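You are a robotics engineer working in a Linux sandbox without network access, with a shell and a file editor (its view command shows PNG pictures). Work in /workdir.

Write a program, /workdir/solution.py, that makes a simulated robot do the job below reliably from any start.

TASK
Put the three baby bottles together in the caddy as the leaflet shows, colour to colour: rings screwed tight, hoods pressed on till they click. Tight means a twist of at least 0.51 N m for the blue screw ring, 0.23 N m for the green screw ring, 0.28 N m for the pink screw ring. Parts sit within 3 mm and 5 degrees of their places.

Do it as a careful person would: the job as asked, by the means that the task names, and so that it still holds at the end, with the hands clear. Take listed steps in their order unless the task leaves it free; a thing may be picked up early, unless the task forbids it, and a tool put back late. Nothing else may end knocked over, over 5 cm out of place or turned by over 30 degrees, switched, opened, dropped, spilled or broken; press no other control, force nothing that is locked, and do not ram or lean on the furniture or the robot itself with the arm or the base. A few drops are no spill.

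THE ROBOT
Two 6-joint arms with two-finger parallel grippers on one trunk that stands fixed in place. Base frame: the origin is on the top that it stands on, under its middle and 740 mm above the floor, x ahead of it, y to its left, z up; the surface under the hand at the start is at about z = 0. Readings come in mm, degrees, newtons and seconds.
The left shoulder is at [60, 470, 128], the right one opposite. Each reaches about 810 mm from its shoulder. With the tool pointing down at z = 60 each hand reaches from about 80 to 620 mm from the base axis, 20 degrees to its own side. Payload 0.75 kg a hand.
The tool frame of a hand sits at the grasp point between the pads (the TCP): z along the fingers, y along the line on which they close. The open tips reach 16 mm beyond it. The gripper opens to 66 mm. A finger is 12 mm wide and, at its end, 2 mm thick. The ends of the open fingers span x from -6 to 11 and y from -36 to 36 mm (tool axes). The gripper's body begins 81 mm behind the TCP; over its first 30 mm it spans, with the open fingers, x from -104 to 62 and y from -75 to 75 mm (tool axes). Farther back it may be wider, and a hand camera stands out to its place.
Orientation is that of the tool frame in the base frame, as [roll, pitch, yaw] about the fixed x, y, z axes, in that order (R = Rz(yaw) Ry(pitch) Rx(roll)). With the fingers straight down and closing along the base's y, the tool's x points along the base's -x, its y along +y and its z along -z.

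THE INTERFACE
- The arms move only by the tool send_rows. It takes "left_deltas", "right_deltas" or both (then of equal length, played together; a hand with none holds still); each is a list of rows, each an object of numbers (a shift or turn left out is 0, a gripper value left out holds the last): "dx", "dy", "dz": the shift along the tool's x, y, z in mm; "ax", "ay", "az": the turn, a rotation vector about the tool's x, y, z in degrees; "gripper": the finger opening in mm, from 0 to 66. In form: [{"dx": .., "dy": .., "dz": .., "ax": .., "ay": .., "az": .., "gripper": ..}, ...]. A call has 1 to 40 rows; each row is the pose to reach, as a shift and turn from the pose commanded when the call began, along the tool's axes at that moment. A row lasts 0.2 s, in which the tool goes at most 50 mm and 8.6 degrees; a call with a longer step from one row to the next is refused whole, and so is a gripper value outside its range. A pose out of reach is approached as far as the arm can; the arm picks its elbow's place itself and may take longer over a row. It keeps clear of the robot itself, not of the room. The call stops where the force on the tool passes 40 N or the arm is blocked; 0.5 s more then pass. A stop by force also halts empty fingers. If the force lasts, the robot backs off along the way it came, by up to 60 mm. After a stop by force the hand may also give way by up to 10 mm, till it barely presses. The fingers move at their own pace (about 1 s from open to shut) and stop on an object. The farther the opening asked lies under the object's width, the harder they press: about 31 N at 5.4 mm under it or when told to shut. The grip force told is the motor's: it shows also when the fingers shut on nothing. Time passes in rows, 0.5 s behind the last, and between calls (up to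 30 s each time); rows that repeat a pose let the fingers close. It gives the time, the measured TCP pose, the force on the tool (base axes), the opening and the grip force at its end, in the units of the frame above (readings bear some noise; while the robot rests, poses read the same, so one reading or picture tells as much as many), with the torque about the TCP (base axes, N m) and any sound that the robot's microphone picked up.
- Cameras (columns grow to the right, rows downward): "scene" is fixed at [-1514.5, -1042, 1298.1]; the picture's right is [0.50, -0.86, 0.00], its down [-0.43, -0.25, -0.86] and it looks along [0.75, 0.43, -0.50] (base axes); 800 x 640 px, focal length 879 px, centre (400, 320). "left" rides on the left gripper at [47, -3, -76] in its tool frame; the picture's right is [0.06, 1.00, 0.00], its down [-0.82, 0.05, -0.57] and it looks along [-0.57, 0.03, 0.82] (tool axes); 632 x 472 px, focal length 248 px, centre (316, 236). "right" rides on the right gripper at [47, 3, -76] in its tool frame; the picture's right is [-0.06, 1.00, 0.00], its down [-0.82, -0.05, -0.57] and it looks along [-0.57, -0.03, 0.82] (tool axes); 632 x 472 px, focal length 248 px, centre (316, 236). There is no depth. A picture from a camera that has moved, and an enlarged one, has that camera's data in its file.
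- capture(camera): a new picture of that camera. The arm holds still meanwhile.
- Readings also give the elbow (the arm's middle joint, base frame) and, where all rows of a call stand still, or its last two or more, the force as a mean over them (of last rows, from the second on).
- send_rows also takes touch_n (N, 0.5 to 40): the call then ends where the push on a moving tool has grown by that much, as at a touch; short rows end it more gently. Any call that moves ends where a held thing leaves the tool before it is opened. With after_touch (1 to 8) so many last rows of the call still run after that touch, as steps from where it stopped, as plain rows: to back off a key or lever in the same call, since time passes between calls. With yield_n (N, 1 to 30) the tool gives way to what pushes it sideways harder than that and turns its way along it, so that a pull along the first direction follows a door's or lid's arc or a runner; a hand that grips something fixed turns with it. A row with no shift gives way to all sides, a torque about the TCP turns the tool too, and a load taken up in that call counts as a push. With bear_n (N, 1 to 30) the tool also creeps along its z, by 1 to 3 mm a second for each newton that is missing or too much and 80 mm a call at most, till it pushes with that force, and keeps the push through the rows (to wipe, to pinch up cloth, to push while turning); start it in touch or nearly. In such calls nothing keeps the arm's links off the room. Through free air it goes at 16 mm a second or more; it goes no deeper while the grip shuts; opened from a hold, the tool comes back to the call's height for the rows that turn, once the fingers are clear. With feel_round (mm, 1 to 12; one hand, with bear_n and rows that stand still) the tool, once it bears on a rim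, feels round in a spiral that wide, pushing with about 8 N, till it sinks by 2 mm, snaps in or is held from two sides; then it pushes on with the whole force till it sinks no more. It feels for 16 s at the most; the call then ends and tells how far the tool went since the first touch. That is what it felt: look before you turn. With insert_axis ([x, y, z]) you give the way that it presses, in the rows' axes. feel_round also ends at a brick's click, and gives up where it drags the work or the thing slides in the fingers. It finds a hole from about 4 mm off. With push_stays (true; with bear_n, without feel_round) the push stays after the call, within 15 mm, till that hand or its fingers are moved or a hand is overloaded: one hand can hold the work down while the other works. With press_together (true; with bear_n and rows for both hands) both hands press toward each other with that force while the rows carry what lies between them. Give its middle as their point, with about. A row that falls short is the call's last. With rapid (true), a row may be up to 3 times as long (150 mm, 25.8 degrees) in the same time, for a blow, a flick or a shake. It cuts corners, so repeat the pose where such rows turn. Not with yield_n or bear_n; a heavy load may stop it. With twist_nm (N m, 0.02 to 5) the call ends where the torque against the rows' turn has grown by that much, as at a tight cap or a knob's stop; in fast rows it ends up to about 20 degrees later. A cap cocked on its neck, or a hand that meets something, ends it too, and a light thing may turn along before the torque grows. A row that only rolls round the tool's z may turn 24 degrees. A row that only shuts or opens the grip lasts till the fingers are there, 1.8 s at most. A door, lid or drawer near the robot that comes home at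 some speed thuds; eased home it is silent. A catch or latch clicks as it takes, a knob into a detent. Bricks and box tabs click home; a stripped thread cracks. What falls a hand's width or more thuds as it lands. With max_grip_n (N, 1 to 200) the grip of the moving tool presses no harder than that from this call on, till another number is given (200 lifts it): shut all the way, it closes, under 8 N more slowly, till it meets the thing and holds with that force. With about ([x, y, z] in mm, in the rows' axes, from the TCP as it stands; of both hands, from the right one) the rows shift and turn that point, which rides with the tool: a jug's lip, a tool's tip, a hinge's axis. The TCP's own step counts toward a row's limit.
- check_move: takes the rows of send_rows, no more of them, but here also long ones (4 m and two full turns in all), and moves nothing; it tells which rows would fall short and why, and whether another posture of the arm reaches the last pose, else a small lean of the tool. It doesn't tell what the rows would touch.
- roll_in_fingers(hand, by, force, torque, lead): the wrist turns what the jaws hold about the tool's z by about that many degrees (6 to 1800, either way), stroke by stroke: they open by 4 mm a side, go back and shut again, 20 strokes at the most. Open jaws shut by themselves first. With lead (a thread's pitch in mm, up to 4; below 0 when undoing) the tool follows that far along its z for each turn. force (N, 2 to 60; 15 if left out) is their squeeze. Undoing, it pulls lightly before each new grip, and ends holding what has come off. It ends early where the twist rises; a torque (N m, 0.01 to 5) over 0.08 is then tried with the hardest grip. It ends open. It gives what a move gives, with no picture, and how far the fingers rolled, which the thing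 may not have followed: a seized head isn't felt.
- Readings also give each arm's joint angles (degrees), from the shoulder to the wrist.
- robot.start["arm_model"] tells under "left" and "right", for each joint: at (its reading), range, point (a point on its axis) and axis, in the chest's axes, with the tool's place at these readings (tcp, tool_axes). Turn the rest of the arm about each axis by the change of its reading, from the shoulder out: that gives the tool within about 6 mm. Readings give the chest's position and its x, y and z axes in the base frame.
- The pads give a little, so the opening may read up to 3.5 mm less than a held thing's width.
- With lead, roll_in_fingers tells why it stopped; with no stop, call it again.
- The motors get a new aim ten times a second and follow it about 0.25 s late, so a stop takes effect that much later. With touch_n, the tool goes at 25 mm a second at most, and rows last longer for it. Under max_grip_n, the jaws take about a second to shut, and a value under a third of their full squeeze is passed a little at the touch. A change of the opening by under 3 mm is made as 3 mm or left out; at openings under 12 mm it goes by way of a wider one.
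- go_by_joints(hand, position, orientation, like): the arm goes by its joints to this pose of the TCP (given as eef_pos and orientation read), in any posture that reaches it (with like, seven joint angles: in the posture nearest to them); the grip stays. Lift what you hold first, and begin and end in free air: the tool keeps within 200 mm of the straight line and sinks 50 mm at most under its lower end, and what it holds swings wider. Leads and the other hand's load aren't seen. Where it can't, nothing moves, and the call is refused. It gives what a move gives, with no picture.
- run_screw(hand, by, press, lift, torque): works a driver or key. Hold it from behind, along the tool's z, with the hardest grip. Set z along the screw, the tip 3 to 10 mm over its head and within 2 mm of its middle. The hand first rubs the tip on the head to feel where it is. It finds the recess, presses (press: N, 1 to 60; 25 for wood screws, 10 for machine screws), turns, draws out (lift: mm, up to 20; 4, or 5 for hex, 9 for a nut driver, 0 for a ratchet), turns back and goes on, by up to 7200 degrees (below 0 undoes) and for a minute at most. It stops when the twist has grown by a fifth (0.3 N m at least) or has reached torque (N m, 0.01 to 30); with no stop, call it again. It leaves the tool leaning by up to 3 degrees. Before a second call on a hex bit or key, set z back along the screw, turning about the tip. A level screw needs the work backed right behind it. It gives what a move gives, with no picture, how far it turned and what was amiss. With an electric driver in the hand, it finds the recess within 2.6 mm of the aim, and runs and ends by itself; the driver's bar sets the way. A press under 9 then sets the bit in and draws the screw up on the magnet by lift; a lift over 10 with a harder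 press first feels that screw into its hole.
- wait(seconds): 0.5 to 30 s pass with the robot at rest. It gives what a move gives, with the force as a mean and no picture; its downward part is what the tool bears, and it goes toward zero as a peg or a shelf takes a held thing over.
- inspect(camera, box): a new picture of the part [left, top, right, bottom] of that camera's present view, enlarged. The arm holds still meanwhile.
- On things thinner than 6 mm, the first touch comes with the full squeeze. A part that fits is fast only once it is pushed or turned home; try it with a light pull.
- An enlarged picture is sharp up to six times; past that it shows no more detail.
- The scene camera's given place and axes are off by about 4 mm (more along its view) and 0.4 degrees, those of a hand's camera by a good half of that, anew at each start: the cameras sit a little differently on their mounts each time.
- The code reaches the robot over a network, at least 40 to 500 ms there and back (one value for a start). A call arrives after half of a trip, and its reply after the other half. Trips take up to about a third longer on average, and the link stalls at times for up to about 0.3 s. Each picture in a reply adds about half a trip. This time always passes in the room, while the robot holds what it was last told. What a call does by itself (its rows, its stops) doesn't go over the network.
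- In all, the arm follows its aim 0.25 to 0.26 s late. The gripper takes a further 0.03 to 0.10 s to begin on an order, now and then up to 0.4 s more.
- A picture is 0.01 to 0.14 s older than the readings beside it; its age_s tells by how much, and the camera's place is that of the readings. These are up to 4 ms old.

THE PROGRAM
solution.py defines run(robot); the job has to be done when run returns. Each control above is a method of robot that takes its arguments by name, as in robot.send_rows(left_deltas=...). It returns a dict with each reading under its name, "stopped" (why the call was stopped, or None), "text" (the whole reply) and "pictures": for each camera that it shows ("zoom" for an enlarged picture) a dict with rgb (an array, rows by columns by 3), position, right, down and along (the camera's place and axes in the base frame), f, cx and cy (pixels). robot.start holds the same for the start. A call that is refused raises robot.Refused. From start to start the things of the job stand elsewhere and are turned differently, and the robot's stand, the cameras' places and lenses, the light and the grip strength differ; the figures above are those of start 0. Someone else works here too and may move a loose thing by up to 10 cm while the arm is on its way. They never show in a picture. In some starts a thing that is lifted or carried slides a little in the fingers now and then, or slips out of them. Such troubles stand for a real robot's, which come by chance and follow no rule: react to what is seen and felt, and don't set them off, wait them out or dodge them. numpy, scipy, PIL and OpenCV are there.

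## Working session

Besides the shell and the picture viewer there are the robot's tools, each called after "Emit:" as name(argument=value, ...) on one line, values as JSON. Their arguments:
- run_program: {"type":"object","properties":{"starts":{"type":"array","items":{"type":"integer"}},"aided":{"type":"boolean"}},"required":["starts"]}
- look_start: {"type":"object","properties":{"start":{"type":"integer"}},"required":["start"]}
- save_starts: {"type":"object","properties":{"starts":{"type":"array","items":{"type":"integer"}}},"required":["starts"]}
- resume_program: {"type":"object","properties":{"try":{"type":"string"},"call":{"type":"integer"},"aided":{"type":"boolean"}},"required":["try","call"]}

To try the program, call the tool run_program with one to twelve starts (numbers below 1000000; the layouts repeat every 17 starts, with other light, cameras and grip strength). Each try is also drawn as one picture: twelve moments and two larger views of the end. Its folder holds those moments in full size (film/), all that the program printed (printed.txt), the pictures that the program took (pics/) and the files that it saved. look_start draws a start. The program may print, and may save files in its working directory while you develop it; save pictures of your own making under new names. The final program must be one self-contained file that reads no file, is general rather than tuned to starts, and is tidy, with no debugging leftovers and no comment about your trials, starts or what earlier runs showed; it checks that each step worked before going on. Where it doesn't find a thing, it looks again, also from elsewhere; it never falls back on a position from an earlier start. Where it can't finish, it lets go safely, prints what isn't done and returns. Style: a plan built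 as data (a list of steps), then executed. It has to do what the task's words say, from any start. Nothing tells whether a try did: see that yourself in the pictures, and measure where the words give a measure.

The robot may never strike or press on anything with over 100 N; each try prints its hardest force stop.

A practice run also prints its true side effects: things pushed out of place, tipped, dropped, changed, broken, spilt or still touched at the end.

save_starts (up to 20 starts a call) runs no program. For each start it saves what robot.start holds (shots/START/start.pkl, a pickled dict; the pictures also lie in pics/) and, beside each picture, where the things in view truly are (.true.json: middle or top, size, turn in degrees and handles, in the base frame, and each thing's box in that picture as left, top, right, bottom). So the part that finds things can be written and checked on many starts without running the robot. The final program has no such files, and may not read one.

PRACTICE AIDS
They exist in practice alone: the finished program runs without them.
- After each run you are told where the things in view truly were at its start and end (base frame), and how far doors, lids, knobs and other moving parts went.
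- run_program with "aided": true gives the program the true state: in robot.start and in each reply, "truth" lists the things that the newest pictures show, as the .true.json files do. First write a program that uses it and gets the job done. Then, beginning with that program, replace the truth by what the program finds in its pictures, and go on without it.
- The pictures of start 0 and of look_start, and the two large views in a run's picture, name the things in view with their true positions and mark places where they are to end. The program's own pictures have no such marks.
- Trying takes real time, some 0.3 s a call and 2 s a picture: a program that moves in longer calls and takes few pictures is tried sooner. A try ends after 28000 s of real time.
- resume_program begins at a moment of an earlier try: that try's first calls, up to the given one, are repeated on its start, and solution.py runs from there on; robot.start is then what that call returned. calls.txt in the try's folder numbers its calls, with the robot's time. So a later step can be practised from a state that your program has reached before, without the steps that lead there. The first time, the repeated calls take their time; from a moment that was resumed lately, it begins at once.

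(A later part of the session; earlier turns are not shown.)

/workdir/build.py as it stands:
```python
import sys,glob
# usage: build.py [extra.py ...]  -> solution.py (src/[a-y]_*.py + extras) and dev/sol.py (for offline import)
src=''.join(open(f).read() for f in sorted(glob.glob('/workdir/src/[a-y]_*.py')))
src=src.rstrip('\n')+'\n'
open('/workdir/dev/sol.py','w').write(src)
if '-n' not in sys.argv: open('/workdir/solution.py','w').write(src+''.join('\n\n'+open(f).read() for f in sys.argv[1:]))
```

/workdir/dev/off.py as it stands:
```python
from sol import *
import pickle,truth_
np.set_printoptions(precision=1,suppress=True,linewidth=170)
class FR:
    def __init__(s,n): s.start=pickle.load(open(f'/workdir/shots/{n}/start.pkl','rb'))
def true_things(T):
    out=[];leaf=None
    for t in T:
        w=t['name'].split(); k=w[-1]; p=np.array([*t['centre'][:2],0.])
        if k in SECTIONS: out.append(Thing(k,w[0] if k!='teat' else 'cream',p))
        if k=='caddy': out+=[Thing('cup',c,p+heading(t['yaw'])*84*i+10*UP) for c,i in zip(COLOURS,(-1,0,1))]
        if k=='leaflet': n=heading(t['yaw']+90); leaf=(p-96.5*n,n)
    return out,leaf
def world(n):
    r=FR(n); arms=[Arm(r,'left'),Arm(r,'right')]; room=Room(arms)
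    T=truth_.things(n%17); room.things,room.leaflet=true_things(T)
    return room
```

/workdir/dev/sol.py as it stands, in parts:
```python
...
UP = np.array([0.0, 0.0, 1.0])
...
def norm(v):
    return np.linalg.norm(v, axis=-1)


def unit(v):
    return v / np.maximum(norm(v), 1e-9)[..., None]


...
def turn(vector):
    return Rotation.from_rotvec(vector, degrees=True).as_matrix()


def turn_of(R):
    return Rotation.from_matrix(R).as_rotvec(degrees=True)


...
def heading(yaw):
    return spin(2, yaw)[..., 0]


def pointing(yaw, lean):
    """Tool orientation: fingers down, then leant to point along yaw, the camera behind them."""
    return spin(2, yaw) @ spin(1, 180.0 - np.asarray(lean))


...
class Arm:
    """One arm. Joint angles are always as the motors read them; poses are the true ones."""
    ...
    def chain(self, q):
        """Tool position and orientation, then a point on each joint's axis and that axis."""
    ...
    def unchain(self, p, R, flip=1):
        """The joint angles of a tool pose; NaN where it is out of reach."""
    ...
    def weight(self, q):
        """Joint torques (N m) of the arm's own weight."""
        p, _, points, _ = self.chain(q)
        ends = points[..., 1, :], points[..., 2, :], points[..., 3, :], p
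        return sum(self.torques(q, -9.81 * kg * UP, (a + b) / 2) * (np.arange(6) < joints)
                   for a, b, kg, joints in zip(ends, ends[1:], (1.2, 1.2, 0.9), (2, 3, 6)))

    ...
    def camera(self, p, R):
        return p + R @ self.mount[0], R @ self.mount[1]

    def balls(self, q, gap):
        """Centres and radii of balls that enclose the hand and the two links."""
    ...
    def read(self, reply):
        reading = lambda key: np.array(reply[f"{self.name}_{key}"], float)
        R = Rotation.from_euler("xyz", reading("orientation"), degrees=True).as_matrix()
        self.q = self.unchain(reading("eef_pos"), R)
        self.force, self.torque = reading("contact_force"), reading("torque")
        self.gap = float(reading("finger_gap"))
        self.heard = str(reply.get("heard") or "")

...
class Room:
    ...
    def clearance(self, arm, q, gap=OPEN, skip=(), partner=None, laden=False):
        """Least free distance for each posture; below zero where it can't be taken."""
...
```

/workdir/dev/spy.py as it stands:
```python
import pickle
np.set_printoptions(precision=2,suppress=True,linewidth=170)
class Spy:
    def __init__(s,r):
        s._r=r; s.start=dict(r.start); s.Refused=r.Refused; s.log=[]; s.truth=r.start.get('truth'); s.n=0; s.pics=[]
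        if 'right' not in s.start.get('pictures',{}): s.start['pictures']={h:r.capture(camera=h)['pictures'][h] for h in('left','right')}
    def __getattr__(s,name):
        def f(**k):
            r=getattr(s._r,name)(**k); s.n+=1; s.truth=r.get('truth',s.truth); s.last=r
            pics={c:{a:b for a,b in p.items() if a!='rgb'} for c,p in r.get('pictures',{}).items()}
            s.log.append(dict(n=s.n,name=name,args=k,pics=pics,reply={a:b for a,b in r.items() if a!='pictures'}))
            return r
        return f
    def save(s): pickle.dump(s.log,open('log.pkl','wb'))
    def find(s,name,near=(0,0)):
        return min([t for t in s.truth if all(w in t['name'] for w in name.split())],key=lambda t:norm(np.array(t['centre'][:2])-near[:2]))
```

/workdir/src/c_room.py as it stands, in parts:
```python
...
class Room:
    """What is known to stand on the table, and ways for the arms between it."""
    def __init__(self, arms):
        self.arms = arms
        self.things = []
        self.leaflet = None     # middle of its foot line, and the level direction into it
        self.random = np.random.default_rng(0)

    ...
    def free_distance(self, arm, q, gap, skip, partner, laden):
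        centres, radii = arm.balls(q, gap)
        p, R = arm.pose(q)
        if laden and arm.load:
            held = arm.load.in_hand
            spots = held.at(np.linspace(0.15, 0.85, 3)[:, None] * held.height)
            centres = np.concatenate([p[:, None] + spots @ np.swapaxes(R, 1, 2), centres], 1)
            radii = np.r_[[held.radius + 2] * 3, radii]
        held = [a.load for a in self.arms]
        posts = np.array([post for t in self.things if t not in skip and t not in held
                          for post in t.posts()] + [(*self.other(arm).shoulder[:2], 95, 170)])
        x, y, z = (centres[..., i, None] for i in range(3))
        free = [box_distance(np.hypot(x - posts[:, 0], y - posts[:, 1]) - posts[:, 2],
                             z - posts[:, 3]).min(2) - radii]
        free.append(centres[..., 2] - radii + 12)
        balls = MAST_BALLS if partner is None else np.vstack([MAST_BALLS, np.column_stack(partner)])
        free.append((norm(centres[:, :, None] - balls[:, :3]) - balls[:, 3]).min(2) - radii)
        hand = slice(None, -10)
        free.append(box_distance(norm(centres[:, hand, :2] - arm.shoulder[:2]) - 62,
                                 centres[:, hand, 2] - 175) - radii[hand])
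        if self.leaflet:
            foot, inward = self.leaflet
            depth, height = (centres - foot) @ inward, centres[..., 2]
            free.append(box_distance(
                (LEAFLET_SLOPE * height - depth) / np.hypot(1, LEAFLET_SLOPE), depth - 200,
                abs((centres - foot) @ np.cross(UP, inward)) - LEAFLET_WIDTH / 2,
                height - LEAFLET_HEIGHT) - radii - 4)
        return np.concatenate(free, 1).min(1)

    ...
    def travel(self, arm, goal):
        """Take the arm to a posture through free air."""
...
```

Emit:
resume_program(try="runs/015_start14", call=123, aided=true)

```text
start 14: the program ran to its end; ended at 279 s after 62 calls; force stops 1, the hardest at 40 N; side effects: bb ring blue is still touched; picture: runs/024_start14/film.png
truly, at the start (base frame, mm): bottle caddy middle [332.0, -25.0, 17.0], turned -94.0 degrees; blue baby bottle middle [330.0, -273.0, 53.0], turned 10.0 degrees; bottle teat middle [256.0, 233.0, 20.0], turned -163.0 degrees; green baby bottle middle [176.0, -80.0, 53.0], turned -137.0 degrees; bottle teat middle [197.0, 5.0, 20.0], turned 69.0 degrees; pink baby bottle middle [435.0, -298.0, 53.0], turned -64.0 degrees; bottle teat middle [230.0, 109.0, 20.0], turned -54.0 degrees; blue screw ring middle [397.0, 216.0, 8.0], turned 137.0 degrees; blue bottle hood middle [229.0, -277.0, 26.0], turned -165.0 degrees; green screw ring middle [432.0, 102.0, 8.0], turned 38.0 degrees; green bottle hood middle [364.0, -540.0, 26.0], turned -125.0 degrees; pink screw ring middle [418.0, 372.0, 8.0], turned -166.0 degrees; pink bottle hood middle [346.0, -369.0, 26.0], turned 48.0 degrees; baby bottle leaflet middle [602.0, 36.0, 133.0], turned -94.0 degrees
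truly, at the end (base frame, mm): bottle caddy middle [330.0, -15.0, 17.0], turned -96.0 degrees; blue baby bottle middle [344.0, 72.0, 73.0], turned -153.0 degrees; bottle teat middle [256.0, 233.0, 20.0], turned -163.0 degrees; green baby bottle middle [176.0, -80.0, 53.0], turned -137.0 degrees; bottle teat middle [197.0, 5.0, 20.0], turned 69.0 degrees; pink baby bottle middle [435.0, -298.0, 53.0], turned -64.0 degrees; bottle teat middle [353.0, 79.0, 142.0], turned 137.0 degrees; blue screw ring middle [350.0, 77.0, 123.0], turned 143.0 degrees; blue bottle hood middle [229.0, -277.0, 26.0], turned -165.0 degrees; green screw ring middle [432.0, 102.0, 8.0], turned 38.0 degrees; green bottle hood middle [364.0, -540.0, 26.0], turned -125.0 degrees; pink screw ring middle [418.0, 372.0, 8.0], turned -166.0 degrees; pink bottle hood middle [346.0, -369.0, 26.0], turned 48.0 degrees; baby bottle leaflet middle [602.0, 36.0, 133.0], turned -94.0 degrees
0 tilt 10 cad [333.0, -26.0] -95.0 
45 P38 F18 k5 F [ 8.  -5.7 22.2] T [0.35 0.57 1.2 ] lag6 4.44 p [338.4  39.4 114.5] ring [339.0, 42.0, 115.0] rel 298.0 byaw -129.0 tilt 10 cad [333.0, -26.0] -95.0 
46 P38 F18 k6 F [-8.3 18.7 10.9] T [-0.27  0.06  1.1 ] lag6 4.20 p [338.2  39.5 114.4] ring [339.0, 43.0, 115.0] rel 297.0 byaw -132.0 tilt 10 cad [333.0, -26.0] -95.0 
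47 relax F [ 10.9 -19.5   0.4] T [0.09 0.09 0.05] lag6 0.23 p [338.5  56.3 120.6] ring [341.0, 59.0, 121.0] rel 296.0 byaw -141.0 tilt 3 cad [333.0, -20.0] -95.0 
48 open F [ 2.8 -3.1  0.8] T [0.07 0.13 0.01] lag6 0.01 p [338.2  56.8 120.7] ring [348.0, 57.0, 123.0] rel 296.0 byaw -141.0 tilt 5 cad [333.0, -20.0] -95.0 
50 grip F [-2.6  3.3  2.1] T [0.07 0.24 0.  ] lag6 -0.08 p [348.8  56.6 122.1] ring [342.0, 63.0, 113.0] rel 296.0 byaw -124.0 tilt 0 cad [333.0, -20.0] -95.0 
51 press F [  9.9 -15.1  24.8] T [0.39 0.2  0.01] lag6 0.04 p [348.7  57.8 122.1] ring [341.0, 64.0, 113.0] rel 296.0 byaw -124.0 tilt 0 cad [333.0, -20.0] -95.0 
52 P30 F12 k0 F [-7.2 24.1 17.1] T [-0.22  0.17 -0.21] lag6 -0.84 p [352.7  37.8 112.4] ring [339.0, 49.0, 115.0] rel 297.0 byaw -126.0 tilt 9 cad [333.0, -20.0] -95.0 
53 P30 F12 k1 F [2.4 9.2 7.9] T [ 0.01 -0.09  0.48] lag6 2.20 p [352.8  37.2 112.5] ring [339.0, 49.0, 115.0] rel 297.0 byaw -127.0 tilt 9 cad [333.0, -20.0] -95.0 
54 P30 F12 k2 F [4.9 4.2 8.4] T [0.13 0.01 0.51] lag6 2.17 p [351.5  36.  112.4] ring [339.0, 49.0, 115.0] rel 297.0 byaw -131.0 tilt 9 cad [332.0, -21.0] -96.0 
55 P30 F12 k3 F [ 8.  -0.4  9.2] T [ 0.21 -0.05  0.55] lag6 2.57 p [350.8  35.  112.2] ring [339.0, 48.0, 115.0] rel 296.0 byaw -134.0 tilt 9 cad [331.0, -21.0] -96.0 
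56 P30 F12 k4 F [-1.2 11.5  4.1] T [-0.22 -0.39  0.43] lag6 1.80 p [349.9  33.8 112.3] ring [339.0, 49.0, 115.0] rel 296.0 byaw -137.0 tilt 9 cad [331.0, -21.0] -96.0 
57 P30 F12 k5 F [0.  7.5 5.2] T [-0.38 -0.25  0.48] lag6 2.35 p [349.4  33.5 112. ] ring [339.0, 49.0, 115.0] rel 296.0 byaw -140.0 tilt 9 cad [331.0, -21.0] -96.0 
58 P30 F12 k6 F [0.8 7.1 6.1] T [-0.26 -0.26  0.3 ] lag6 1.44 p [347.9  32.5 111.8] ring [339.0, 49.0, 115.0] rel 296.0 byaw -145.0 tilt 9 cad [331.0, -21.0] -96.0 
59 relax F [ 11.6 -20.1   2.2] T [0.1  0.09 0.03] lag6 0.31 p [345.8  54.5 120.8] ring [340.0, 72.0, 122.0] rel 296.0 byaw -152.0 tilt 2 cad [330.0, -15.0] -96.0 
60 open F [ 1.3 -3.2  0.6] T [0.09 0.08 0.02] lag6 0.30 p [345.8  54.7 120.9] ring [350.0, 77.0, 123.0] rel 296.0 byaw -153.0 tilt 8 cad [330.0, -15.0] -96.0
```

```bash
cd /workdir; cat runs/024*/printed.txt | head -38| cut -c1-220
```

```text
5 grip F [ 3.9 -5.7  8.6] T [0.29 0.22 0.02] lag6 -0.00 p [338.3  59.3 118.7] ring [338.0, 59.0, 113.0] rel 302.0 byaw -36.0 tilt 0 cad [332.0, -25.0] -94.0 
6 press F [-2.1  4.2  9.3] T [-0.34 -0.14  0.05] lag6 0.15 p [337.6  59.7 119. ] ring [337.0, 60.0, 113.0] rel 302.0 byaw -36.0 tilt 0 cad [332.0, -25.0] -94.0 
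7 P30 F6 k0 F [-10.2  24.3  21.2] T [-0.15 -0.07 -0.15] lag6 -0.30 p [339.5  46.4 120.9] ring [339.0, 47.0, 115.0] rel 301.0 byaw -35.0 tilt 7 cad [332.0, -25.0] -94.0 
8 P30 F6 k1 F [-6.9 17.  23.1] T [-0.01  0.01  0.16] lag6 1.03 p [339.4  44.8 119.6] ring [339.0, 46.0, 115.0] rel 302.0 byaw -36.0 tilt 8 cad [332.0, -25.0] -94.0 
9 P30 F6 k2 F [ 12.  -12.4  22.4] T [0.14 0.15 0.23] lag6 0.96 p [338.6  44.8 118.5] ring [338.0, 46.0, 115.0] rel 302.0 byaw -37.0 tilt 8 cad [332.0, -25.0] -94.0 
10 P30 F6 k3 F [  9.8 -11.   20.5] T [ 0.26 -0.01  0.34] lag6 1.47 p [337.4  46.  117.9] ring [337.0, 47.0, 115.0] rel 302.0 byaw -39.0 tilt 8 cad [332.0, -25.0] -94.0 
11 P30 F6 k4 F [-2.6  8.9 11.7] T [0.27 0.03 0.32] lag6 1.39 p [337.6  46.  117.9] ring [337.0, 47.0, 115.0] rel 302.0 byaw -43.0 tilt 7 cad [332.0, -25.0] -94.0 
12 P30 F6 k5 F [ 2.   3.5 13.2] T [0.36 0.2  0.36] lag6 1.58 p [337.7  46.1 117.9] ring [337.0, 47.0, 115.0] rel 302.0 byaw -47.0 tilt 7 cad [332.0, -25.0] -94.0 
13 P30 F6 k6 F [ 2.4  0.6 13.9] T [0.38 0.19 0.36] lag6 1.50 p [337.7  45.9 117.9] ring [337.0, 47.0, 115.0] rel 301.0 byaw -50.0 tilt 7 cad [332.0, -25.0] -94.0 
14 relax F [ 10.7 -18.6   1.3] T [0.16 0.07 0.02] lag6 0.10 p [338.   57.4 120.3] ring [338.0, 59.0, 118.0] rel 302.0 byaw -58.0 tilt 1 cad [332.0, -25.0] -94.0 
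15 open F [ 2.6 -3.   2.5] T [0.07 0.08 0.04] lag6 0.09 p [338.   57.6 120.3] ring [338.0, 59.0, 113.0] rel 301.0 byaw -57.0 tilt 0 cad [332.0, -25.0] -94.0 
17 grip F [  9.5 -14.    0.5] T [0.18 0.15 0.04] lag6 0.01 p [337.7  59.5 120.3] ring [338.0, 60.0, 113.0] rel 301.0 byaw -57.0 tilt 0 cad [332.0, -25.0] -94.0 
18 press F [-1.2  1.  15.4] T [ 0.02 -0.24  0.04] lag6 0.21 p [337.6  59.5 120.1] ring [338.0, 59.0, 113.0] rel 301.0 byaw -57.0 tilt 0 cad [332.0, -25.0] -94.0 
19 P30 F12 k0 F [-11.9  29.   22.5] T [-0.11 -0.03 -0.15] lag6 -0.30 p [339.3  44.9 122.4] ring [339.0, 46.0, 115.0] rel 301.0 byaw -57.0 tilt 8 cad [332.0, -25.0] -94.0 
20 P30 F12 k1 F [-10.8  26.7  22. ] T [-0.05 -0.34  0.4 ] lag6 2.05 p [339.2  43.8 121.9] ring [339.0, 45.0, 115.0] rel 301.0 byaw -58.0 tilt 9 cad [332.0, -25.0] -94.0 
21 P30 F12 k2 F [-9.  20.5 24. ] T [ 0.26 -0.16  0.57] lag6 2.55 p [338.7  43.2 121.8] ring [338.0, 44.0, 115.0] rel 300.0 byaw -60.0 tilt 9 cad [332.0, -25.0] -94.0 
22 P30 F12 k3 F [-3.8 11.8 29.6] T [ 0.3  -0.03  0.56] lag6 2.45 p [338.5  42.9 121.7] ring [338.0, 44.0, 115.0] rel 299.0 byaw -63.0 tilt 9 cad [332.0, -25.0] -94.0 
23 P30 F12 k4 F [-1.2  7.3 30.3] T [0.33 0.11 0.67] lag6 2.49 p [338.8  41.9 121.6] ring [338.0, 43.0, 115.0] rel 298.0 byaw -66.0 tilt 10 cad [332.0, -25.0] -94.0 
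24 P30 F12 k5 F [ 5.8 -2.9 34. ] T [0.21 0.05 0.62] lag6 2.70 p [339.   42.  121.3] ring [339.0, 43.0, 115.0] rel 298.0 byaw -69.0 tilt 10 cad [332.0, -25.0] -94.0 
25 P30 F12 k6 F [-4.5 14.4 24.8] T [0.04 0.01 0.69] lag6 2.74 p [339.6  41.5 121. ] ring [340.0, 43.0, 115.0] rel 298.0 byaw -73.0 tilt 10 cad [332.0, -25.0] -94.0 
26 relax F [ 12.3 -19.7   1.8] T [ 0.17 -0.04  0.06] lag6 0.65 p [338.4  57.2 121.2] ring [339.0, 58.0, 116.0] rel 298.0 byaw -81.0 tilt 1 cad [332.0, -25.0] -94.0 
27 open F [ 2.  -4.1  1.7] T [ 0.11  0.11 -0.01] lag6 0.27 p [338.5  57.6 121.3] ring [338.0, 59.0, 113.0] rel 298.0 byaw -82.0 tilt 0 cad [332.0, -25.0] -94.0 
30 grip F [-8.3 11.5  0.8] T [-0.29 -0.16  0.01] lag6 -0.10 p [338.8  58.9 122.2] ring [338.0, 59.0, 113.0] rel 298.0 byaw -82.0 tilt 0 cad [332.0, -25.0] -94.0 
31 press F [ 10.7 -15.1  23.1] T [0.01 0.27 0.04] lag6 -0.01 p [338.   59.7 122.2] ring [337.0, 60.0, 113.0] rel 298.0 byaw -82.0 tilt 0 cad [332.0, -25.0] -94.0 
32 P30 F18 k0 F [-0.8  0.4  2.5] T [-0.43 -0.09 -0.03] lag6 0.00 p [341.2  43.  123.5] ring [340.0, 44.0, 115.0] rel 298.0 byaw -83.0 tilt 9 cad [332.0, -25.0] -94.0 
stopped in row 3 (left hand): the force on the tool passed its limit at 40 N (the readings are from after the stop); the commanded pose is now the measured one
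33 relax F [ 11.1 -18.8   2.2] T [0.08 0.01 0.03] lag6 0.32 p [338.8  56.5 132.2] ring [339.0, 58.0, 124.0] rel 298.0 byaw -113.0 tilt 1 cad [333.0, -25.0] -95.0 
34 open F [ 1.  -2.   1.1] T [ 0.06  0.06 -0.02] lag6 0.21 p [338.7  56.7 132.3] ring [340.0, 59.0, 113.0] rel 298.0 byaw -113.0 tilt 0 cad [333.0, -25.0] -95.0 
38 grip F [ 5.1 -7.7 11.5] T [0.32 0.32 0.01] lag6 0.05 p [340.2  58.9 120.9] ring [341.0, 59.0, 113.0] rel 298.0 byaw -113.0 tilt 0 cad [333.0, -25.0] -95.0 
39 press F [-0.4  0.7 20.2] T [-0.42 -0.13  0.02] lag6 -0.21 p [340.2  59.2 120.9] ring [341.0, 59.0, 113.0] rel 298.0 byaw -113.0 tilt 0 cad [333.0, -25.0] -95.0 
40 P38 F18 k0 F [-9.9 27.8 22.6] T [-0.21 -0.09 -0.01] lag6 0.20 p [339.8  41.1 114.6] ring [339.0, 44.0, 115.0] rel 298.0 byaw -114.0 tilt 9 cad [333.0, -26.0] -95.0 
41 P38 F18 k1 F [-8.  23.  10.9] T [-0.09 -0.42  0.54] lag6 2.44 p [339.4  40.7 114.6] ring [339.0, 44.0, 115.0] rel 298.0 byaw -116.0 tilt 9 cad [333.0, -26.0] -95.0 
42 P38 F18 k2 F [-3.  12.4 13.4] T [ 0.07 -0.27  0.58] lag6 2.57 p [339.   40.2 114.5] ring [339.0, 43.0, 115.0] rel 298.0 byaw -120.0 tilt 9 cad [333.0, -26.0] -95.0 
43 P38 F18 k3 F [-8.9 23.3 10.8] T [-0.06 -0.26  0.73] lag6 2.75 p [338.5  39.8 114.4] ring [339.0, 43.0, 115.0] rel 298.0 byaw -124.0 tilt 10 cad [333.0, -26.0] -95.0 
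44 P38 F18 k4 F [-4.1 15.3 14.4] T [ 0.06 -0.07  0.96] lag6 3.91 p [338.5  39.4 114.6] ring [339.0, 43.0, 115.0] rel 298.0 byaw -126.0 tilt 10 cad [333.0, -26.0] -95.0 
45 P38 F18 k5 F [ 8.  -5.7 22.2] T [0.35 0.57 1.2 ] lag6 4.44 p [338.4  39.4 114.5] ring [339.0, 42.0, 115.0] rel 298.0 byaw -129.0 tilt 10 cad [333.0, -26.0] -95.0 
46 P38 F18 k6 F [-8.3 18.7 10.9] T [-0.27  0.06  1.1 ] lag6 4.20 p [338.2  39.5 114.4] ring [339.0, 43.0, 115.0] rel 297.0 byaw -132.0 tilt 10 cad [333.0, -26.0] -95.0 
47 relax F [ 10.9 -19.5   0.4] T [0.09 0.09 0.05] lag6 0.23 p [338.5  56.3 120.6] ring [341.0, 59.0, 121.0] rel 296.0 byaw -141.0 tilt 3 cad [333.0, -20.0] -95.0 
```

```bash
cd /workdir; grep -v "^ *\[" runs/020_start14/printed.txt | tail -46 | paste - - | sed 's/  */ /g' | cut -c1-230; echo; grep -v "^ *\[" runs/019_start14/printed.txt | tail -30 | paste - - | sed 's/  */ /g' | cut -c1-230
```

```text
19 grip 46.7 31.4 	 ring [340.0, 61.0, 113.0] 1 -143.0 rel 304.0 bottle [340.0, 60.0, 63.0] -87.0 1
21 l [339. 59. 113.] err [1.03 0.17 6.58] [-0.13 -0.49 0.18] F [6.1, -7.9, 18.6] [0.39, 0.29, 0.09] 	 ring [341.0, 59.0, 113.0] 0 -143.0 rel 304.0 bottle [340.0, 59.0, 63.0] -87.0 0
22 -2.5 lag 1.53 [0.28, 0.09, 0.34] [-0.03, -0.11, -0.19] 46.7 [ 0.12 0.51 0.42 -0.74 -0.26 -0.01] None 	 ring [341.0, 59.0, 113.0] 0 -144.0 rel 304.0 bottle [340.0, 59.0, 63.0] -88.0 0
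23 -5.0 lag 2.25 [0.34, 0.05, 0.49] [0.02, -0.03, -0.19] 46.7 [ 0.13 0.57 0.29 -0.83 -0.18 0.18] None 	 ring [341.0, 59.0, 113.0] 0 -146.0 rel 302.0 bottle [340.0, 59.0, 63.0] -88.0 0
24 -7.5 lag 2.13 [0.24, 0.12, 0.51] [0.0, -0.04, -0.29] 46.7 [ 0.17 0.5 0.43 -0.74 -0.3 0.23] None 	 ring [341.0, 59.0, 113.0] 1 -149.0 rel 300.0 bottle [340.0, 59.0, 63.0] -89.0 1
25 -10.0 lag 2.09 [0.28, 0.17, 0.5] [0.04, 0.04, -0.26] 46.7 [ 0.18 0.6 0.32 -0.72 -0.17 0.37] None 	 ring [341.0, 58.0, 113.0] 1 -151.0 rel 300.0 bottle [341.0, 59.0, 63.0] -91.0 1
26 -12.5 lag 2.31 [0.23, 0.09, 0.59] [-0.03, 0.01, -0.38] 46.7 [ 0.22 0.59 0.34 -0.71 -0.2 0.46] None 	 ring [341.0, 58.0, 113.0] 1 -153.0 rel 300.0 bottle [341.0, 58.0, 63.0] -93.0 1
27 -15.0 lag 3.42 [-0.04, -0.13, 0.81] [0.1, 0.08, -0.2] 46.7 [ 0.25 0.55 0.44 -0.62 -0.31 0.43] None 	 ring [341.0, 58.0, 113.0] 1 -155.0 rel 298.0 bottle [341.0, 58.0, 63.0] -93.0 1
28 -17.5 lag 3.19 [-0.01, -0.06, 0.83] [0.07, 0.12, -0.29] 46.7 [ 0.35 0.62 0.31 -0.59 -0.39 0.55] None 	 ring [341.0, 58.0, 113.0] 1 -157.0 rel 299.0 bottle [341.0, 58.0, 63.0] -96.0 1
29 -20.0 lag 3.7 [-0.15, -0.12, 0.9] [0.1, 0.06, -0.43] 46.7 [ 0.37 0.66 0.29 -0.49 -0.35 0.55] None 	 ring [341.0, 58.0, 113.0] 1 -159.0 rel 298.0 bottle [341.0, 58.0, 63.0] -97.0 1
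30 -22.5 lag 3.32 [0.04, -0.04, 0.8] [0.12, 0.11, -0.28] 46.7 [ 0.43 0.62 0.36 -0.4 -0.48 0.52] None 	 ring [341.0, 58.0, 113.0] 1 -162.0 rel 297.0 bottle [341.0, 58.0, 63.0] -99.0 1
31 -25.0 lag 3.34 [0.14, 0.0, 0.83] [0.13, 0.07, -0.29] 46.7 [ 0.5 0.63 0.3 -0.43 -0.45 0.6 ] None 	 ring [341.0, 58.0, 113.0] 0 -165.0 rel 296.0 bottle [340.0, 58.0, 63.0] -101.0 0
32 -27.5 lag 2.25 [0.21, 0.06, 0.58] [0.08, 0.05, -0.15] 46.7 [ 0.62 0.69 0.25 -0.27 -0.51 0.47] None 	 ring [340.0, 57.0, 113.0] 0 -168.0 rel 297.0 bottle [340.0, 58.0, 63.0] -105.0 0
33 -30.0 lag 2.66 [0.24, 0.14, 0.68] [0.09, 0.06, -0.25] 46.7 [ 0.68 0.75 0.13 -0.27 -0.49 0.26] None 	 ring [340.0, 57.0, 113.0] 0 -170.0 rel 296.0 bottle [340.0, 57.0, 63.0] -106.0 0
34 -32.5 lag 3.14 [0.17, 0.16, 0.86] [-0.01, -0.11, -0.63] 46.7 [ 0.73 0.75 0.23 -0.07 -0.55 0.1 ] None 	 ring [340.0, 57.0, 113.0] 1 -172.0 rel 296.0 bottle [340.0, 57.0, 63.0] -108.0 1
35 -35.0 lag 4.1 [0.3, 0.17, 1.06] [0.17, 0.0, -0.67] 46.7 [ 0.73 0.74 0.3 0.08 -0.59 0.09] None 	 ring [340.0, 57.0, 113.0] 1 -173.0 rel 296.0 bottle [340.0, 57.0, 63.0] -109.0 1
36 -37.5 lag 3.54 [0.29, 0.22, 1.02] [0.09, -0.01, -0.64] 47.0 [ 0.74 0.82 0.24 0.17 -0.54 0.08] None 	 ring [340.0, 57.0, 113.0] 0 -174.0 rel 295.0 bottle [340.0, 57.0, 63.0] -109.0 0
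37 -40.0 lag 3.83 [0.16, 0.44, 1.02] [0.09, -0.01, -0.58] 47.4 [ 0.77 0.74 0.42 0.27 -0.64 -0.03] None 	 ring [340.0, 57.0, 113.0] 0 -174.0 rel 295.0 bottle [340.0, 57.0, 63.0] -109.0 0
38 -42.5 lag 3.95 [-0.21, -0.12, 0.95] [0.13, 0.04, -0.63] 47.4 [ 0.78 0.82 0.27 0.19 -0.57 0.12] None 	 ring [340.0, 58.0, 113.0] 0 -174.0 rel 295.0 bottle [340.0, 58.0, 63.0] -109.0 0
39 -45.0 lag 2.19 [-0.21, -0.05, 0.49] [-0.01, 0.01, -0.59] 46.7 [ 0.84 0.73 0.48 0.41 -0.65 -0.03] None 	 ring [339.0, 58.0, 113.0] 0 -175.0 rel 294.0 bottle [340.0, 58.0, 63.0] -109.0 0
40 -47.5 lag 2.36 [0.18, 0.34, 0.57] [-0.01, 0.0, -0.51] 46.1 [ 0.84 0.74 0.48 0.41 -0.65 -0.04] None 	 ring [339.0, 58.0, 113.0] 0 -175.0 rel 294.0 bottle [340.0, 58.0, 63.0] -109.0 0
41 -50.0 lag 2.5 [0.11, 0.28, 0.65] [0.07, -0.07, -0.56] 45.8 [ 0.83 0.76 0.45 0.4 -0.64 -0.01] None 	 ring [339.0, 58.0, 113.0] 0 -175.0 rel 294.0 bottle [340.0, 58.0, 63.0] -109.0 0
42 -52.5 lag 4.4 [-0.45, 0.01, 1.11] [0.47, 0.09, -1.01] 45.8 [ 0.82 0.8 0.41 0.47 -0.58 0.04] None 	 ring [340.0, 58.0, 113.0] 0 -175.0 rel 294.0 bottle [340.0, 58.0, 63.0] -109.0 0

38 -39 lag -0.08 [0.12, -0.01, 0.74] [0.17, 0.29, -0.51] 46.4 None 	 ring [342.0, 59.0, 120.0] 2 -168.0 rel 297.0 bottle [343.0, 58.0, 71.0] -105.0 2
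39 -42 lag -0.16 [-0.5, -0.4, 0.65] [0.1, 0.2, -0.6] 46.4 None 	 ring [342.0, 59.0, 121.0] 2 -171.0 rel 297.0 bottle [342.0, 58.0, 71.0] -108.0 2
40 -45 lag -0.02 [-0.45, -0.43, 0.72] [0.16, 0.32, -0.49] 46.7 None 	 ring [341.0, 59.0, 120.0] 2 -173.0 rel 297.0 bottle [342.0, 57.0, 71.0] -110.0 2
41 -48 lag 0.14 [-0.23, -0.09, 0.85] [0.19, 0.26, -0.72] 46.7 None 	 ring [341.0, 59.0, 120.0] 2 -174.0 rel 297.0 bottle [342.0, 57.0, 71.0] -111.0 2
42 -51 lag 0.08 [-0.19, -0.29, 0.77] [0.12, 0.21, -0.76] 46.7 None 	 ring [341.0, 59.0, 120.0] 2 -175.0 rel 296.0 bottle [342.0, 57.0, 71.0] -111.0 2
43 -54 lag -0.04 [-0.03, -0.13, 0.4] [0.23, 0.18, -0.46] 46.7 None 	 ring [341.0, 58.0, 120.0] 2 -176.0 rel 295.0 bottle [342.0, 57.0, 71.0] -111.0 2
44 -57 lag -1.62 [-0.2, -0.08, 0.34] [0.17, 0.13, -0.28] 45.4 None 	 ring [340.0, 58.0, 120.0] 2 -175.0 rel 296.0 bottle [342.0, 57.0, 70.0] -111.0 2
45 -60 lag -1.6 [-0.17, -0.04, 0.38] [0.12, 0.09, -0.39] 45.1 None 	 ring [340.0, 58.0, 120.0] 3 -175.0 rel 296.0 bottle [341.0, 57.0, 70.0] -111.0 3
46 -63 lag -0.72 [-0.19, -0.03, 0.5] [0.14, 0.08, -0.48] 44.8 None 	 ring [340.0, 58.0, 120.0] 3 -175.0 rel 296.0 bottle [341.0, 57.0, 70.0] -111.0 3
47 -66 lag -0.37 [-0.21, -0.02, 0.61] [0.15, 0.06, -0.6] 44.5 None 	 ring [339.0, 58.0, 120.0] 3 -175.0 rel 296.0 bottle [341.0, 57.0, 70.0] -111.0 3
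48 -69 lag 0.03 [0.19, 0.04, 0.74] [0.46, 0.2, -0.41] 44.2 None 	 ring [339.0, 58.0, 120.0] 3 -175.0 rel 296.0 bottle [341.0, 57.0, 70.0] -111.0 3
49 -72 lag -2.66 [-0.11, -0.33, 0.11] [0.15, -0.08, -0.16] 41.6 None 	 ring [338.0, 58.0, 119.0] 3 -175.0 rel 296.0 bottle [340.0, 57.0, 69.0] -111.0 3
50 -75 lag -2.41 [0.16, 0.14, 0.15] [0.07, -0.16, -0.21] 40.3 None 	 ring [336.0, 59.0, 119.0] 3 -175.0 rel 296.0 bottle [338.0, 57.0, 69.0] -111.0 3
51 -78 lag -1.89 [0.13, 0.23, 0.24] [0.13, -0.17, -0.38] 39.7 None 	 ring [336.0, 59.0, 119.0] 3 -175.0 rel 296.0 bottle [338.0, 57.0, 69.0] -111.0 3
52 -81 lag -1.58 [0.15, -0.02, 0.33] [0.06, -0.16, -0.36] 39.0 None 	 ring [335.0, 59.0, 119.0] 3 -175.0 rel 295.0 bottle [337.0, 58.0, 69.0] -110.0 3
```

```bash
cd /workdir; cat > dev/views.py <<'EOF'
from off import *
# azimuth inward, radius, height, yaw relative to azimuth, lean
VIEWS=[(68,330,330,0,15),(62,400,340,70,0),(50,330,400,-70,12),(35,450,340,20,15),(25,400,330,140,10),(5,270,400,0,-8),(-15,330,330,-60,20)]
def posture(a,v):
    az,r,z,yaw,lean=v
    return a.unchain(a.shoulder*[1,1,0]+r*heading(a.side*az)+z*UP,pointing(a.side*(az+yaw),lean))
def vis(a,q,P):
    c,R=a.camera(*a.chain(q)[:2]); d=(P-c)@R; u=d[...,:2]/d[...,2:]*248.4+[316,236]
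    return (d[...,2]>0)&(u[...,0]>25)&(u[...,0]<607)&(u[...,1]>22)&((u[...,1]<160)|((abs(u[...,0]-316)<65+0.35*(u[...,1]-200).clip(0))&(u[...,1]<420)))&(norm(d)<750)
if __name__=='__main__':
  room=world(0); X,Yy=np.meshgrid(np.arange(640,20,-40),np.arange(600,-681,-40),indexing='ij'); G=np.stack([X,Yy,0*X+20],-1)
  for a in room.arms[1:]:
    for v in VIEWS:
        q=posture(a,v); c,r=a.balls(q,66); print(v,q,'low',(c[:,2]-r).min().round(), room.clearance(a,q), [int(vis(a,q,np.array([t.middle for t in world(n).things])).sum()) for n in range(0,17,2)])
  print(sum(vis(a,posture(a,v),G).astype(int) for a in room.arms for v in VIEWS))
  # covariance
  for n in (0,1,5,8,12,16):
    room=world(n); P0=np.array([t.middle for t in room.things]); nl=len(P0)*2
    shots=[(k,a,posture(a,v)) for k,a in enumerate(room.arms) for v in VIEWS]
    def cam(x,k,a,q,dq=0):
        y=x[nl+18*k:][:18]; p,R=a.chain(q+y[:6]+y[6:12]*a.weight(q)+dq)[:2]; c,Rc=a.camera(p,R); return c+Rc@y[12:15],Rc@turn(y[15:]),p,R
    def res(x):
        P=P0+np.c_[x[:nl].reshape(-1,2),np.zeros(len(P0))]; out=[x[:nl]/100,x[nl:nl+36]/np.tile(np.r_[[1.5]*6,[.1]*6,[2]*3,[.3]*3],2),x[nl+36:]/.15]
        for i,(k,a,q) in enumerate(shots):
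            c,R,_,_=cam(x,k,a,q,x[nl+36+6*i:][:6]); d=(P[vis(a,q,P0)]-c)@R; out+=[(unit(d)*248/.5).ravel(),np.log(norm(d))/.03]
        return np.concatenate(out)
    def test(x):
        out=[]
        for k,a in enumerate(room.arms):
            for p,yaw,l in(([330,0,120],60,20),([200,-300,20],0,0),([500,-400,20],0,30)):
                q=a.unchain(np.array(p)*[1,a.side,1],pointing(a.side*yaw,l)); c,Rc,p,R=cam(x,k,a,q); out+=[p,turn_of(R@a.chain(q)[1].T)]
            out+=[Rc.T@(p-c)]
        return np.concatenate(out)
    x=np.zeros(nl+36+6*len(shots)); jac=lambda f:np.array([(f(x+e*1e-4)-f(x))/1e-4 for e in np.eye(len(x))]).T
    J=jac(res); C=np.linalg.inv(J.T@J); T=jac(test); s=np.sqrt(np.diag(T@C@T.T))
    print(n,'lm',np.sqrt(np.diag(C))[:nl].max().round(1),s[:21].round(1),'\n       ',s[21:].round(1))
EOF
cd dev; python3 views.py
```

```text
(68, 330, 330, 0, 15) [ 68.  -12.8  85.5  -0.   92.3   0. ] low 137.0 [127.2] [9, 9, 10, 10, 11, 10, 8, 9, 7]
(62, 400, 340, 70, 0) [ 62.   14.5  48.5   0.  117.  -70. ] low 132.0 [109.4] [7, 8, 5, 11, 7, 6, 4, 6, 5]
(50, 330, 400, -70, 12) [ 57.    2.2  53.3 -13.7 121.   69.6] low 136.0 [118.3] [5, 5, 5, 2, 4, 6, 7, 5, 8]
(35, 450, 340, 20, 15) [ 32.5  14.1  50.6   5.8 101.4 -20.7] low 132.0 [113.6] [4, 6, 4, 4, 5, 5, 5, 5, 3]
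(25, 400, 330, 140, 10) [  22.    20.6   41.9    7.4  125.4 -139.1] low 129.0 [-99.] [6, 6, 5, 3, 5, 5, 5, 7, 11]
(5, 270, 400, 0, -8) [  5.   -2.   57.9   0.  132.1   0. ] low 136.0 [-99.] [3, 6, 5, 4, 4, 7, 8, 7, 9]
(-15, 330, 330, -60, 20) [ -3.7  -8.7  82.4 -19.2  99.1  67.1] low 137.0 [126.1] [0, 0, 0, 0, 0, 0, 0, 0, 1]
[[ 3  3  2  2  2  2  3  4  4  4  5  3  2  2  2  2  2  2  2  3  5  4  4  4  3  2  2  2  2  3  3  2  1]
 [ 2  3  2  2  2  2  2  4  4  5  6  3  3  3  2  2  2  3  3  3  6  5  4  4  2  2  2  2  2  3  2  1  1]
 [ 2  2  2  2  2  2  2  3  5  5  7  6  4  4  5  4  5  4  4  6  7  5  5  4  2  2  2  2  2  2  2  1  1]
 [ 1  2  1  2  2  2  2  2  4  4  6  6  6  6  7  8  7  6  6  6  6  4  4  2  2  2  2  2  1  2  1  1  1]
 [ 1  2  1  1  2  2  2  3  3  4  5  7  7  6  8  8  8  6  8  7  5  4  3  3  2  2  2  1  1  2  1  1  1]
 [ 1  1  1  1  1  2  3  3  4  4  5  7  8  7  7  8  7  7  8  7  5  4  4  4  3  2  1  1  1  1  1  1  1]
 [ 1  1  1  1  2  3  4  3  3  4  4  5  5  8  9  8  9  8  5  5  4  4  3  3  4  3  2  1  1  1  1  1  1]
 [ 2  2  2  3  3  3  4  4  4  5  5  5  7  7  9 10  9  7  7  6  5  5  4  4  4  3  3  3  2  2  2  2  2]
 [ 3  3  3  3  3  4  4  4  4  4  5  6  6  7  8  8  8  7  6  6  5  4  4  4  4  4  3  3  3  3  3  3  2]
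 [ 3  3  3  3  3  4  4  4  4  4  6  5  5  6  6  8  6  6  5  5  6  4  4  4  4  4  3  3  3  3  4  4  3]
 [ 3  3  3  3  3  4  3  4  4  3  4  6  6  6  7  8  7  6  6  6  4  3  4  4  4  3  3  3  3  3  3  4  3]
 [ 3  3  3  2  2  3  3  3  3  5  6  7  7  7  6  6  6  7  7  7  6  5  3  3  3  3  2  2  2  3  3  4  4]
 [ 1  1  1  1  0  1  1  2  3  3  4  4  5  5  6  6  6  5  5  4  4  4  3  2  1  1  0  1  1  1  1  3  2]
 [ 0  1  0  0  1  1  1  3  3  3  3  3  4  4  5  6  5  4  4  3  3  3  3  3  1  1  1  0  0  1  0  1  1]
 [ 0  0  0  0  1  1  1  3  3  3  3  3  2  5  6  6  6  5  3  3  3  3  3  3  3  1  1  0  0  0  0  1  1]
 [ 0  0  0  0  0  1  3  3  3  3  3  2  2  4  6  6  6  4  2  2  3  3  3  3  3  1  0  0  0  0  0  0  0]]
0 lm 2.4 [2.2 2.1 2.8 0.3 0.2 0.4 1.8 2.3 1.6 0.3 0.2 0.4 2.6 2.2 1.8 0.2 0.2 0.4 1.  1.3 1.5] 
        [2.2 2.  2.8 0.2 0.3 0.4 1.8 2.2 1.6 0.2 0.2 0.4 2.6 2.1 1.8 0.2 0.2 0.4 0.9 1.2 1.5]
1 lm 2.8 [2.4 2.1 3.  0.3 0.3 0.4 1.9 2.3 1.6 0.3 0.2 0.4 2.7 2.3 1.9 0.2 0.2 0.4 1.  1.4 1.5] 
        [2.2 2.  2.8 0.3 0.3 0.4 1.8 2.2 1.5 0.2 0.2 0.4 2.6 2.1 1.8 0.2 0.2 0.4 0.9 1.3 1.5]
5 lm 2.5 [2.3 2.1 3.  0.3 0.3 0.4 1.9 2.4 1.7 0.3 0.2 0.5 2.7 2.3 2.  0.2 0.3 0.5 1.  1.3 1.6] 
        [2.2 2.  2.8 0.3 0.3 0.4 1.8 2.3 1.6 0.2 0.2 0.4 2.6 2.2 1.8 0.2 0.2 0.4 0.8 1.3 1.5]
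8 lm 3.4 [2.3 2.1 2.9 0.3 0.3 0.4 1.8 2.3 1.6 0.3 0.2 0.4 2.6 2.3 2.  0.2 0.3 0.4 1.  1.3 1.6] 
        [2.3 2.  2.8 0.3 0.3 0.4 1.8 2.3 1.6 0.3 0.2 0.4 2.6 2.2 1.8 0.2 0.2 0.4 0.9 1.3 1.5]
12 lm 2.5 [2.5 2.2 3.4 0.3 0.3 0.4 1.9 2.4 1.7 0.3 0.2 0.4 2.7 2.5 2.2 0.2 0.3 0.4 1.1 1.4 1.6] 
        [2.5 2.1 3.2 0.3 0.3 0.4 1.9 2.3 1.6 0.3 0.2 0.5 2.7 2.5 2.  0.2 0.3 0.5 1.  1.3 1.5]
16 lm 2.0 [2.3 2.1 3.2 0.3 0.3 0.4 1.9 2.4 1.6 0.3 0.2 0.4 2.8 2.3 2.1 0.2 0.3 0.4 1.  1.4 1.6] 
        [2.1 1.9 2.7 0.2 0.2 0.4 1.7 2.1 1.5 0.2 0.2 0.4 2.5 2.1 1.7 0.2 0.2 0.4 0.8 1.2 1.4]
```

```bash
cd /workdir; python3 - <<'EOF'
s=open('src/c_room.py').read()
s=s.replace('''        self.leaflet = None     # middle of its foot line, and the level direction into it
''','''        self.floor = 115.0      # until the table has been seen, keep above all that may be on it
        self.leaflet = np.array([450.0, 0, 0]), heading(0)   # middle of its foot line, way into it
''')
s=s.replace("free.append(centres[..., 2] - radii + 12)","free.append(centres[:, hand, 2] - radii[hand] - self.floor)").replace("        hand = slice(None, -10)\n","").replace("        x, y, z = (centres","        hand = slice(None, -10)\n        x, y, z = (centres")
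a=s.index("        if self.leaflet:"); b=s.index("        return np.concatenate(free, 1)")
s=s[:a]+''.join(l[4:]+'\n' for l in s[a:b].split('\n')[1:-1])+s[b:]
open('src/c_room.py','w').write(s)
s=open('dev/off.py').read().replace("    return room","    room.floor=-12\n    return room"); open('dev/off.py','w').write(s)
EOF
sed -i 's/^VIEWS=.*/VIEWS=[(-5,280,270,0,-14),(0,380,350,-10,22),(25,420,290,140,12),(35,450,340,20,15),(50,330,380,-70,14),(62,400,340,70,0),(68,330,330,0,15),(70,290,270,0,-14)]/' dev/views.py; python3 build.py -n; cd dev; python3 views.py | head -28
cat > e5.py <<'EOF'
VIEWS=[(-5,280,270,0,-14),(0,380,350,-10,22),(25,420,290,140,12),(35,450,340,20,15),(50,330,380,-70,14),(62,400,340,70,0),(68,330,330,0,15),(70,290,270,0,-14)]
def posture(a,v):
    az,r,z,yaw,lean=v
    return a.unchain(a.shoulder*[1,1,0]+r*heading(a.side*az)+z*UP,pointing(a.side*(az+yaw),lean))
def run(robot):
  g=Spy(robot)
  try:
    arms=[Arm(g,'left'),Arm(g,'right')]; room=Room(arms)
    arms=sorted(arms,key=lambda a:a.q[0])
    room.travel(arms[0],posture(arms[0],VIEWS[0]))
    for a in arms[::-1]:
        for v in VIEWS[::-1]:
            room.travel(a,posture(a,v)); g.capture(camera=a.name); print(a.name,a.q-posture(a,v))
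  finally: g.save()
EOF
cd ..; python3 build.py dev/spy.py dev/e5.py
```

```text
(-5, 280, 270, 0, -14) [ -5.   -5.6  89.6  -0.  110.   -0. ] low 137.0 [125.8] [2, 2, 2, 0, 1, 2, 4, 4, 5]
(0, 380, 350, -10, 22) [ 2.4 -6.6 76.7 -4.6 88.4 11.7] low 137.0 [125.6] [1, 0, 0, 0, 0, 0, 0, 0, 0]
(25, 420, 290, 140, 12) [  21.6   22.8   46.9    8.2  119.7 -139.9] low 128.0 [111.] [6, 6, 5, 4, 3, 4, 4, 7, 10]
(35, 450, 340, 20, 15) [ 32.5  14.1  50.6   5.8 101.4 -20.7] low 132.0 [113.6] [4, 6, 4, 4, 5, 5, 5, 5, 3]
(50, 330, 380, -70, 14) [ 58.2  -1.1  62.2 -15.2 115.2  71.3] low 136.0 [120.4] [5, 5, 5, 2, 4, 5, 7, 5, 6]
(62, 400, 340, 70, 0) [ 62.   14.5  48.5   0.  117.  -70. ] low 132.0 [109.4] [7, 8, 5, 11, 7, 6, 4, 6, 5]
(68, 330, 330, 0, 15) [ 68.  -12.8  85.5  -0.   92.3   0. ] low 137.0 [127.2] [9, 9, 10, 10, 11, 10, 8, 9, 7]
(70, 290, 270, 0, -14) [ 70.   -3.7  87.5   0.  110.2   0. ] low 137.0 [121.8] [9, 11, 8, 12, 10, 10, 9, 11, 11]
[[ 3  3  3  3  3  3  4  4  4  4  6  4  3  3  2  2  2  3  4  4  6  4  4  4  4  3  3  3  3  3  3  2  2]
 [ 2  3  3  3  3  3  2  4  4  6  7  5  4  3  3  2  3  3  4  5  6  6  4  4  2  3  3  3  3  3  2  2  2]
 [ 2  2  3  3  3  3  2  3  5  6  7  8  5  4  5  4  5  4  5  8  7  6  5  4  2  3  3  3  3  2  2  2  2]
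 [ 2  2  2  3  3  3  2  2  4  4  6  7  8  7  6  8  6  7  8  7  6  4  4  2  2  3  3  3  2  2  2  2  2]
 [ 2  2  2  2  2  2  2  2  3  5  6  8  8  7  9  8  9  7  8  7  6  5  3  2  2  2  2  2  2  2  2  2  1]
 [ 1  1  1  1  1  2  4  3  4  4  6  6  8  8  8 10  8  8  9  6  6  4  4  3  4  2  1  1  1  1  1  1  1]
 [ 1  1  1  2  3  3  4  4  3  5  5  6  6  9 10  9 10  9  6  6  5  5  3  4  4  3  3  2  1  1  1  0  0]
 [ 0  2  2  3  4  3  4  5  4  6  6  6  7  7  9  8  9  7  6  7  6  6  4  4  4  3  4  3  2  2  0  0  0]
 [ 3  3  3  3  3  5  5  5  5  5  6  7  7  7  8  8  8  7  7  7  6  5  5  5  5  5  3  3  3  3  2  0  0]
 [ 3  3  3  3  3  5  5  5  6  5  7  7  6  7  7  8  7  7  6  7  7  5  6  5  5  5  3  3  3  3  3  2  2]
 [ 3  3  3  3  2  3  4  5  5  5  6  7  7  7  8  8  8  7  7  7  6  5  5  5  4  3  2  3  3  3  3  3  2]
 [ 3  2  2  2  2  2  2  4  4  6  7  8  8  8  7  8  7  8  8  8  7  6  4  4  2  2  2  2  2  2  3  3  2]
 [ 1  1  1  1  0  1  1  4  5  5  6  6  7  7  8  8  8  7  7  6  6  6  5  4  1  1  0  1  1  1  1  0  0]
 [ 0  0  0  0  1  1  1  5  5  5  5  5  6  6  7  8  7  6  6  5  5  5  5  5  2  1  1  0  0  0  0  0  0]
 [ 0  0  0  0  1  1  1  4  4  4  4  3  2  5  6  6  6  5  3  3  4  4  4  4  2  1  1  0  0  0  0  0  0]
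 [ 0  0  0  0  0  1  2  3  4  4  4  3  2  5  6  6  6  5  2  3  4  4  4  3  2  1  0  0  0  0  0  0  0]]
0 lm 1.9 [1.7 1.8 2.6 0.2 0.2 0.3 1.6 2.  1.4 0.2 0.2 0.4 2.3 1.8 1.7 0.2 0.2 0.4 0.9 1.2 1.4] 
        [1.6 1.7 2.6 0.2 0.2 0.3 1.5 1.9 1.3 0.2 0.2 0.4 2.2 1.7 1.6 0.2 0.2 0.4 0.8 1.1 1.3]
1 lm 2.0 [1.8 1.8 2.8 0.2 0.2 0.3 1.6 2.  1.4 0.2 0.2 0.4 2.4 1.8 1.7 0.2 0.2 0.4 1.  1.2 1.4] 
        [1.7 1.7 2.6 0.2 0.2 0.3 1.5 1.9 1.3 0.2 0.2 0.4 2.2 1.7 1.6 0.2 0.2 0.4 0.8 1.2 1.4]
```

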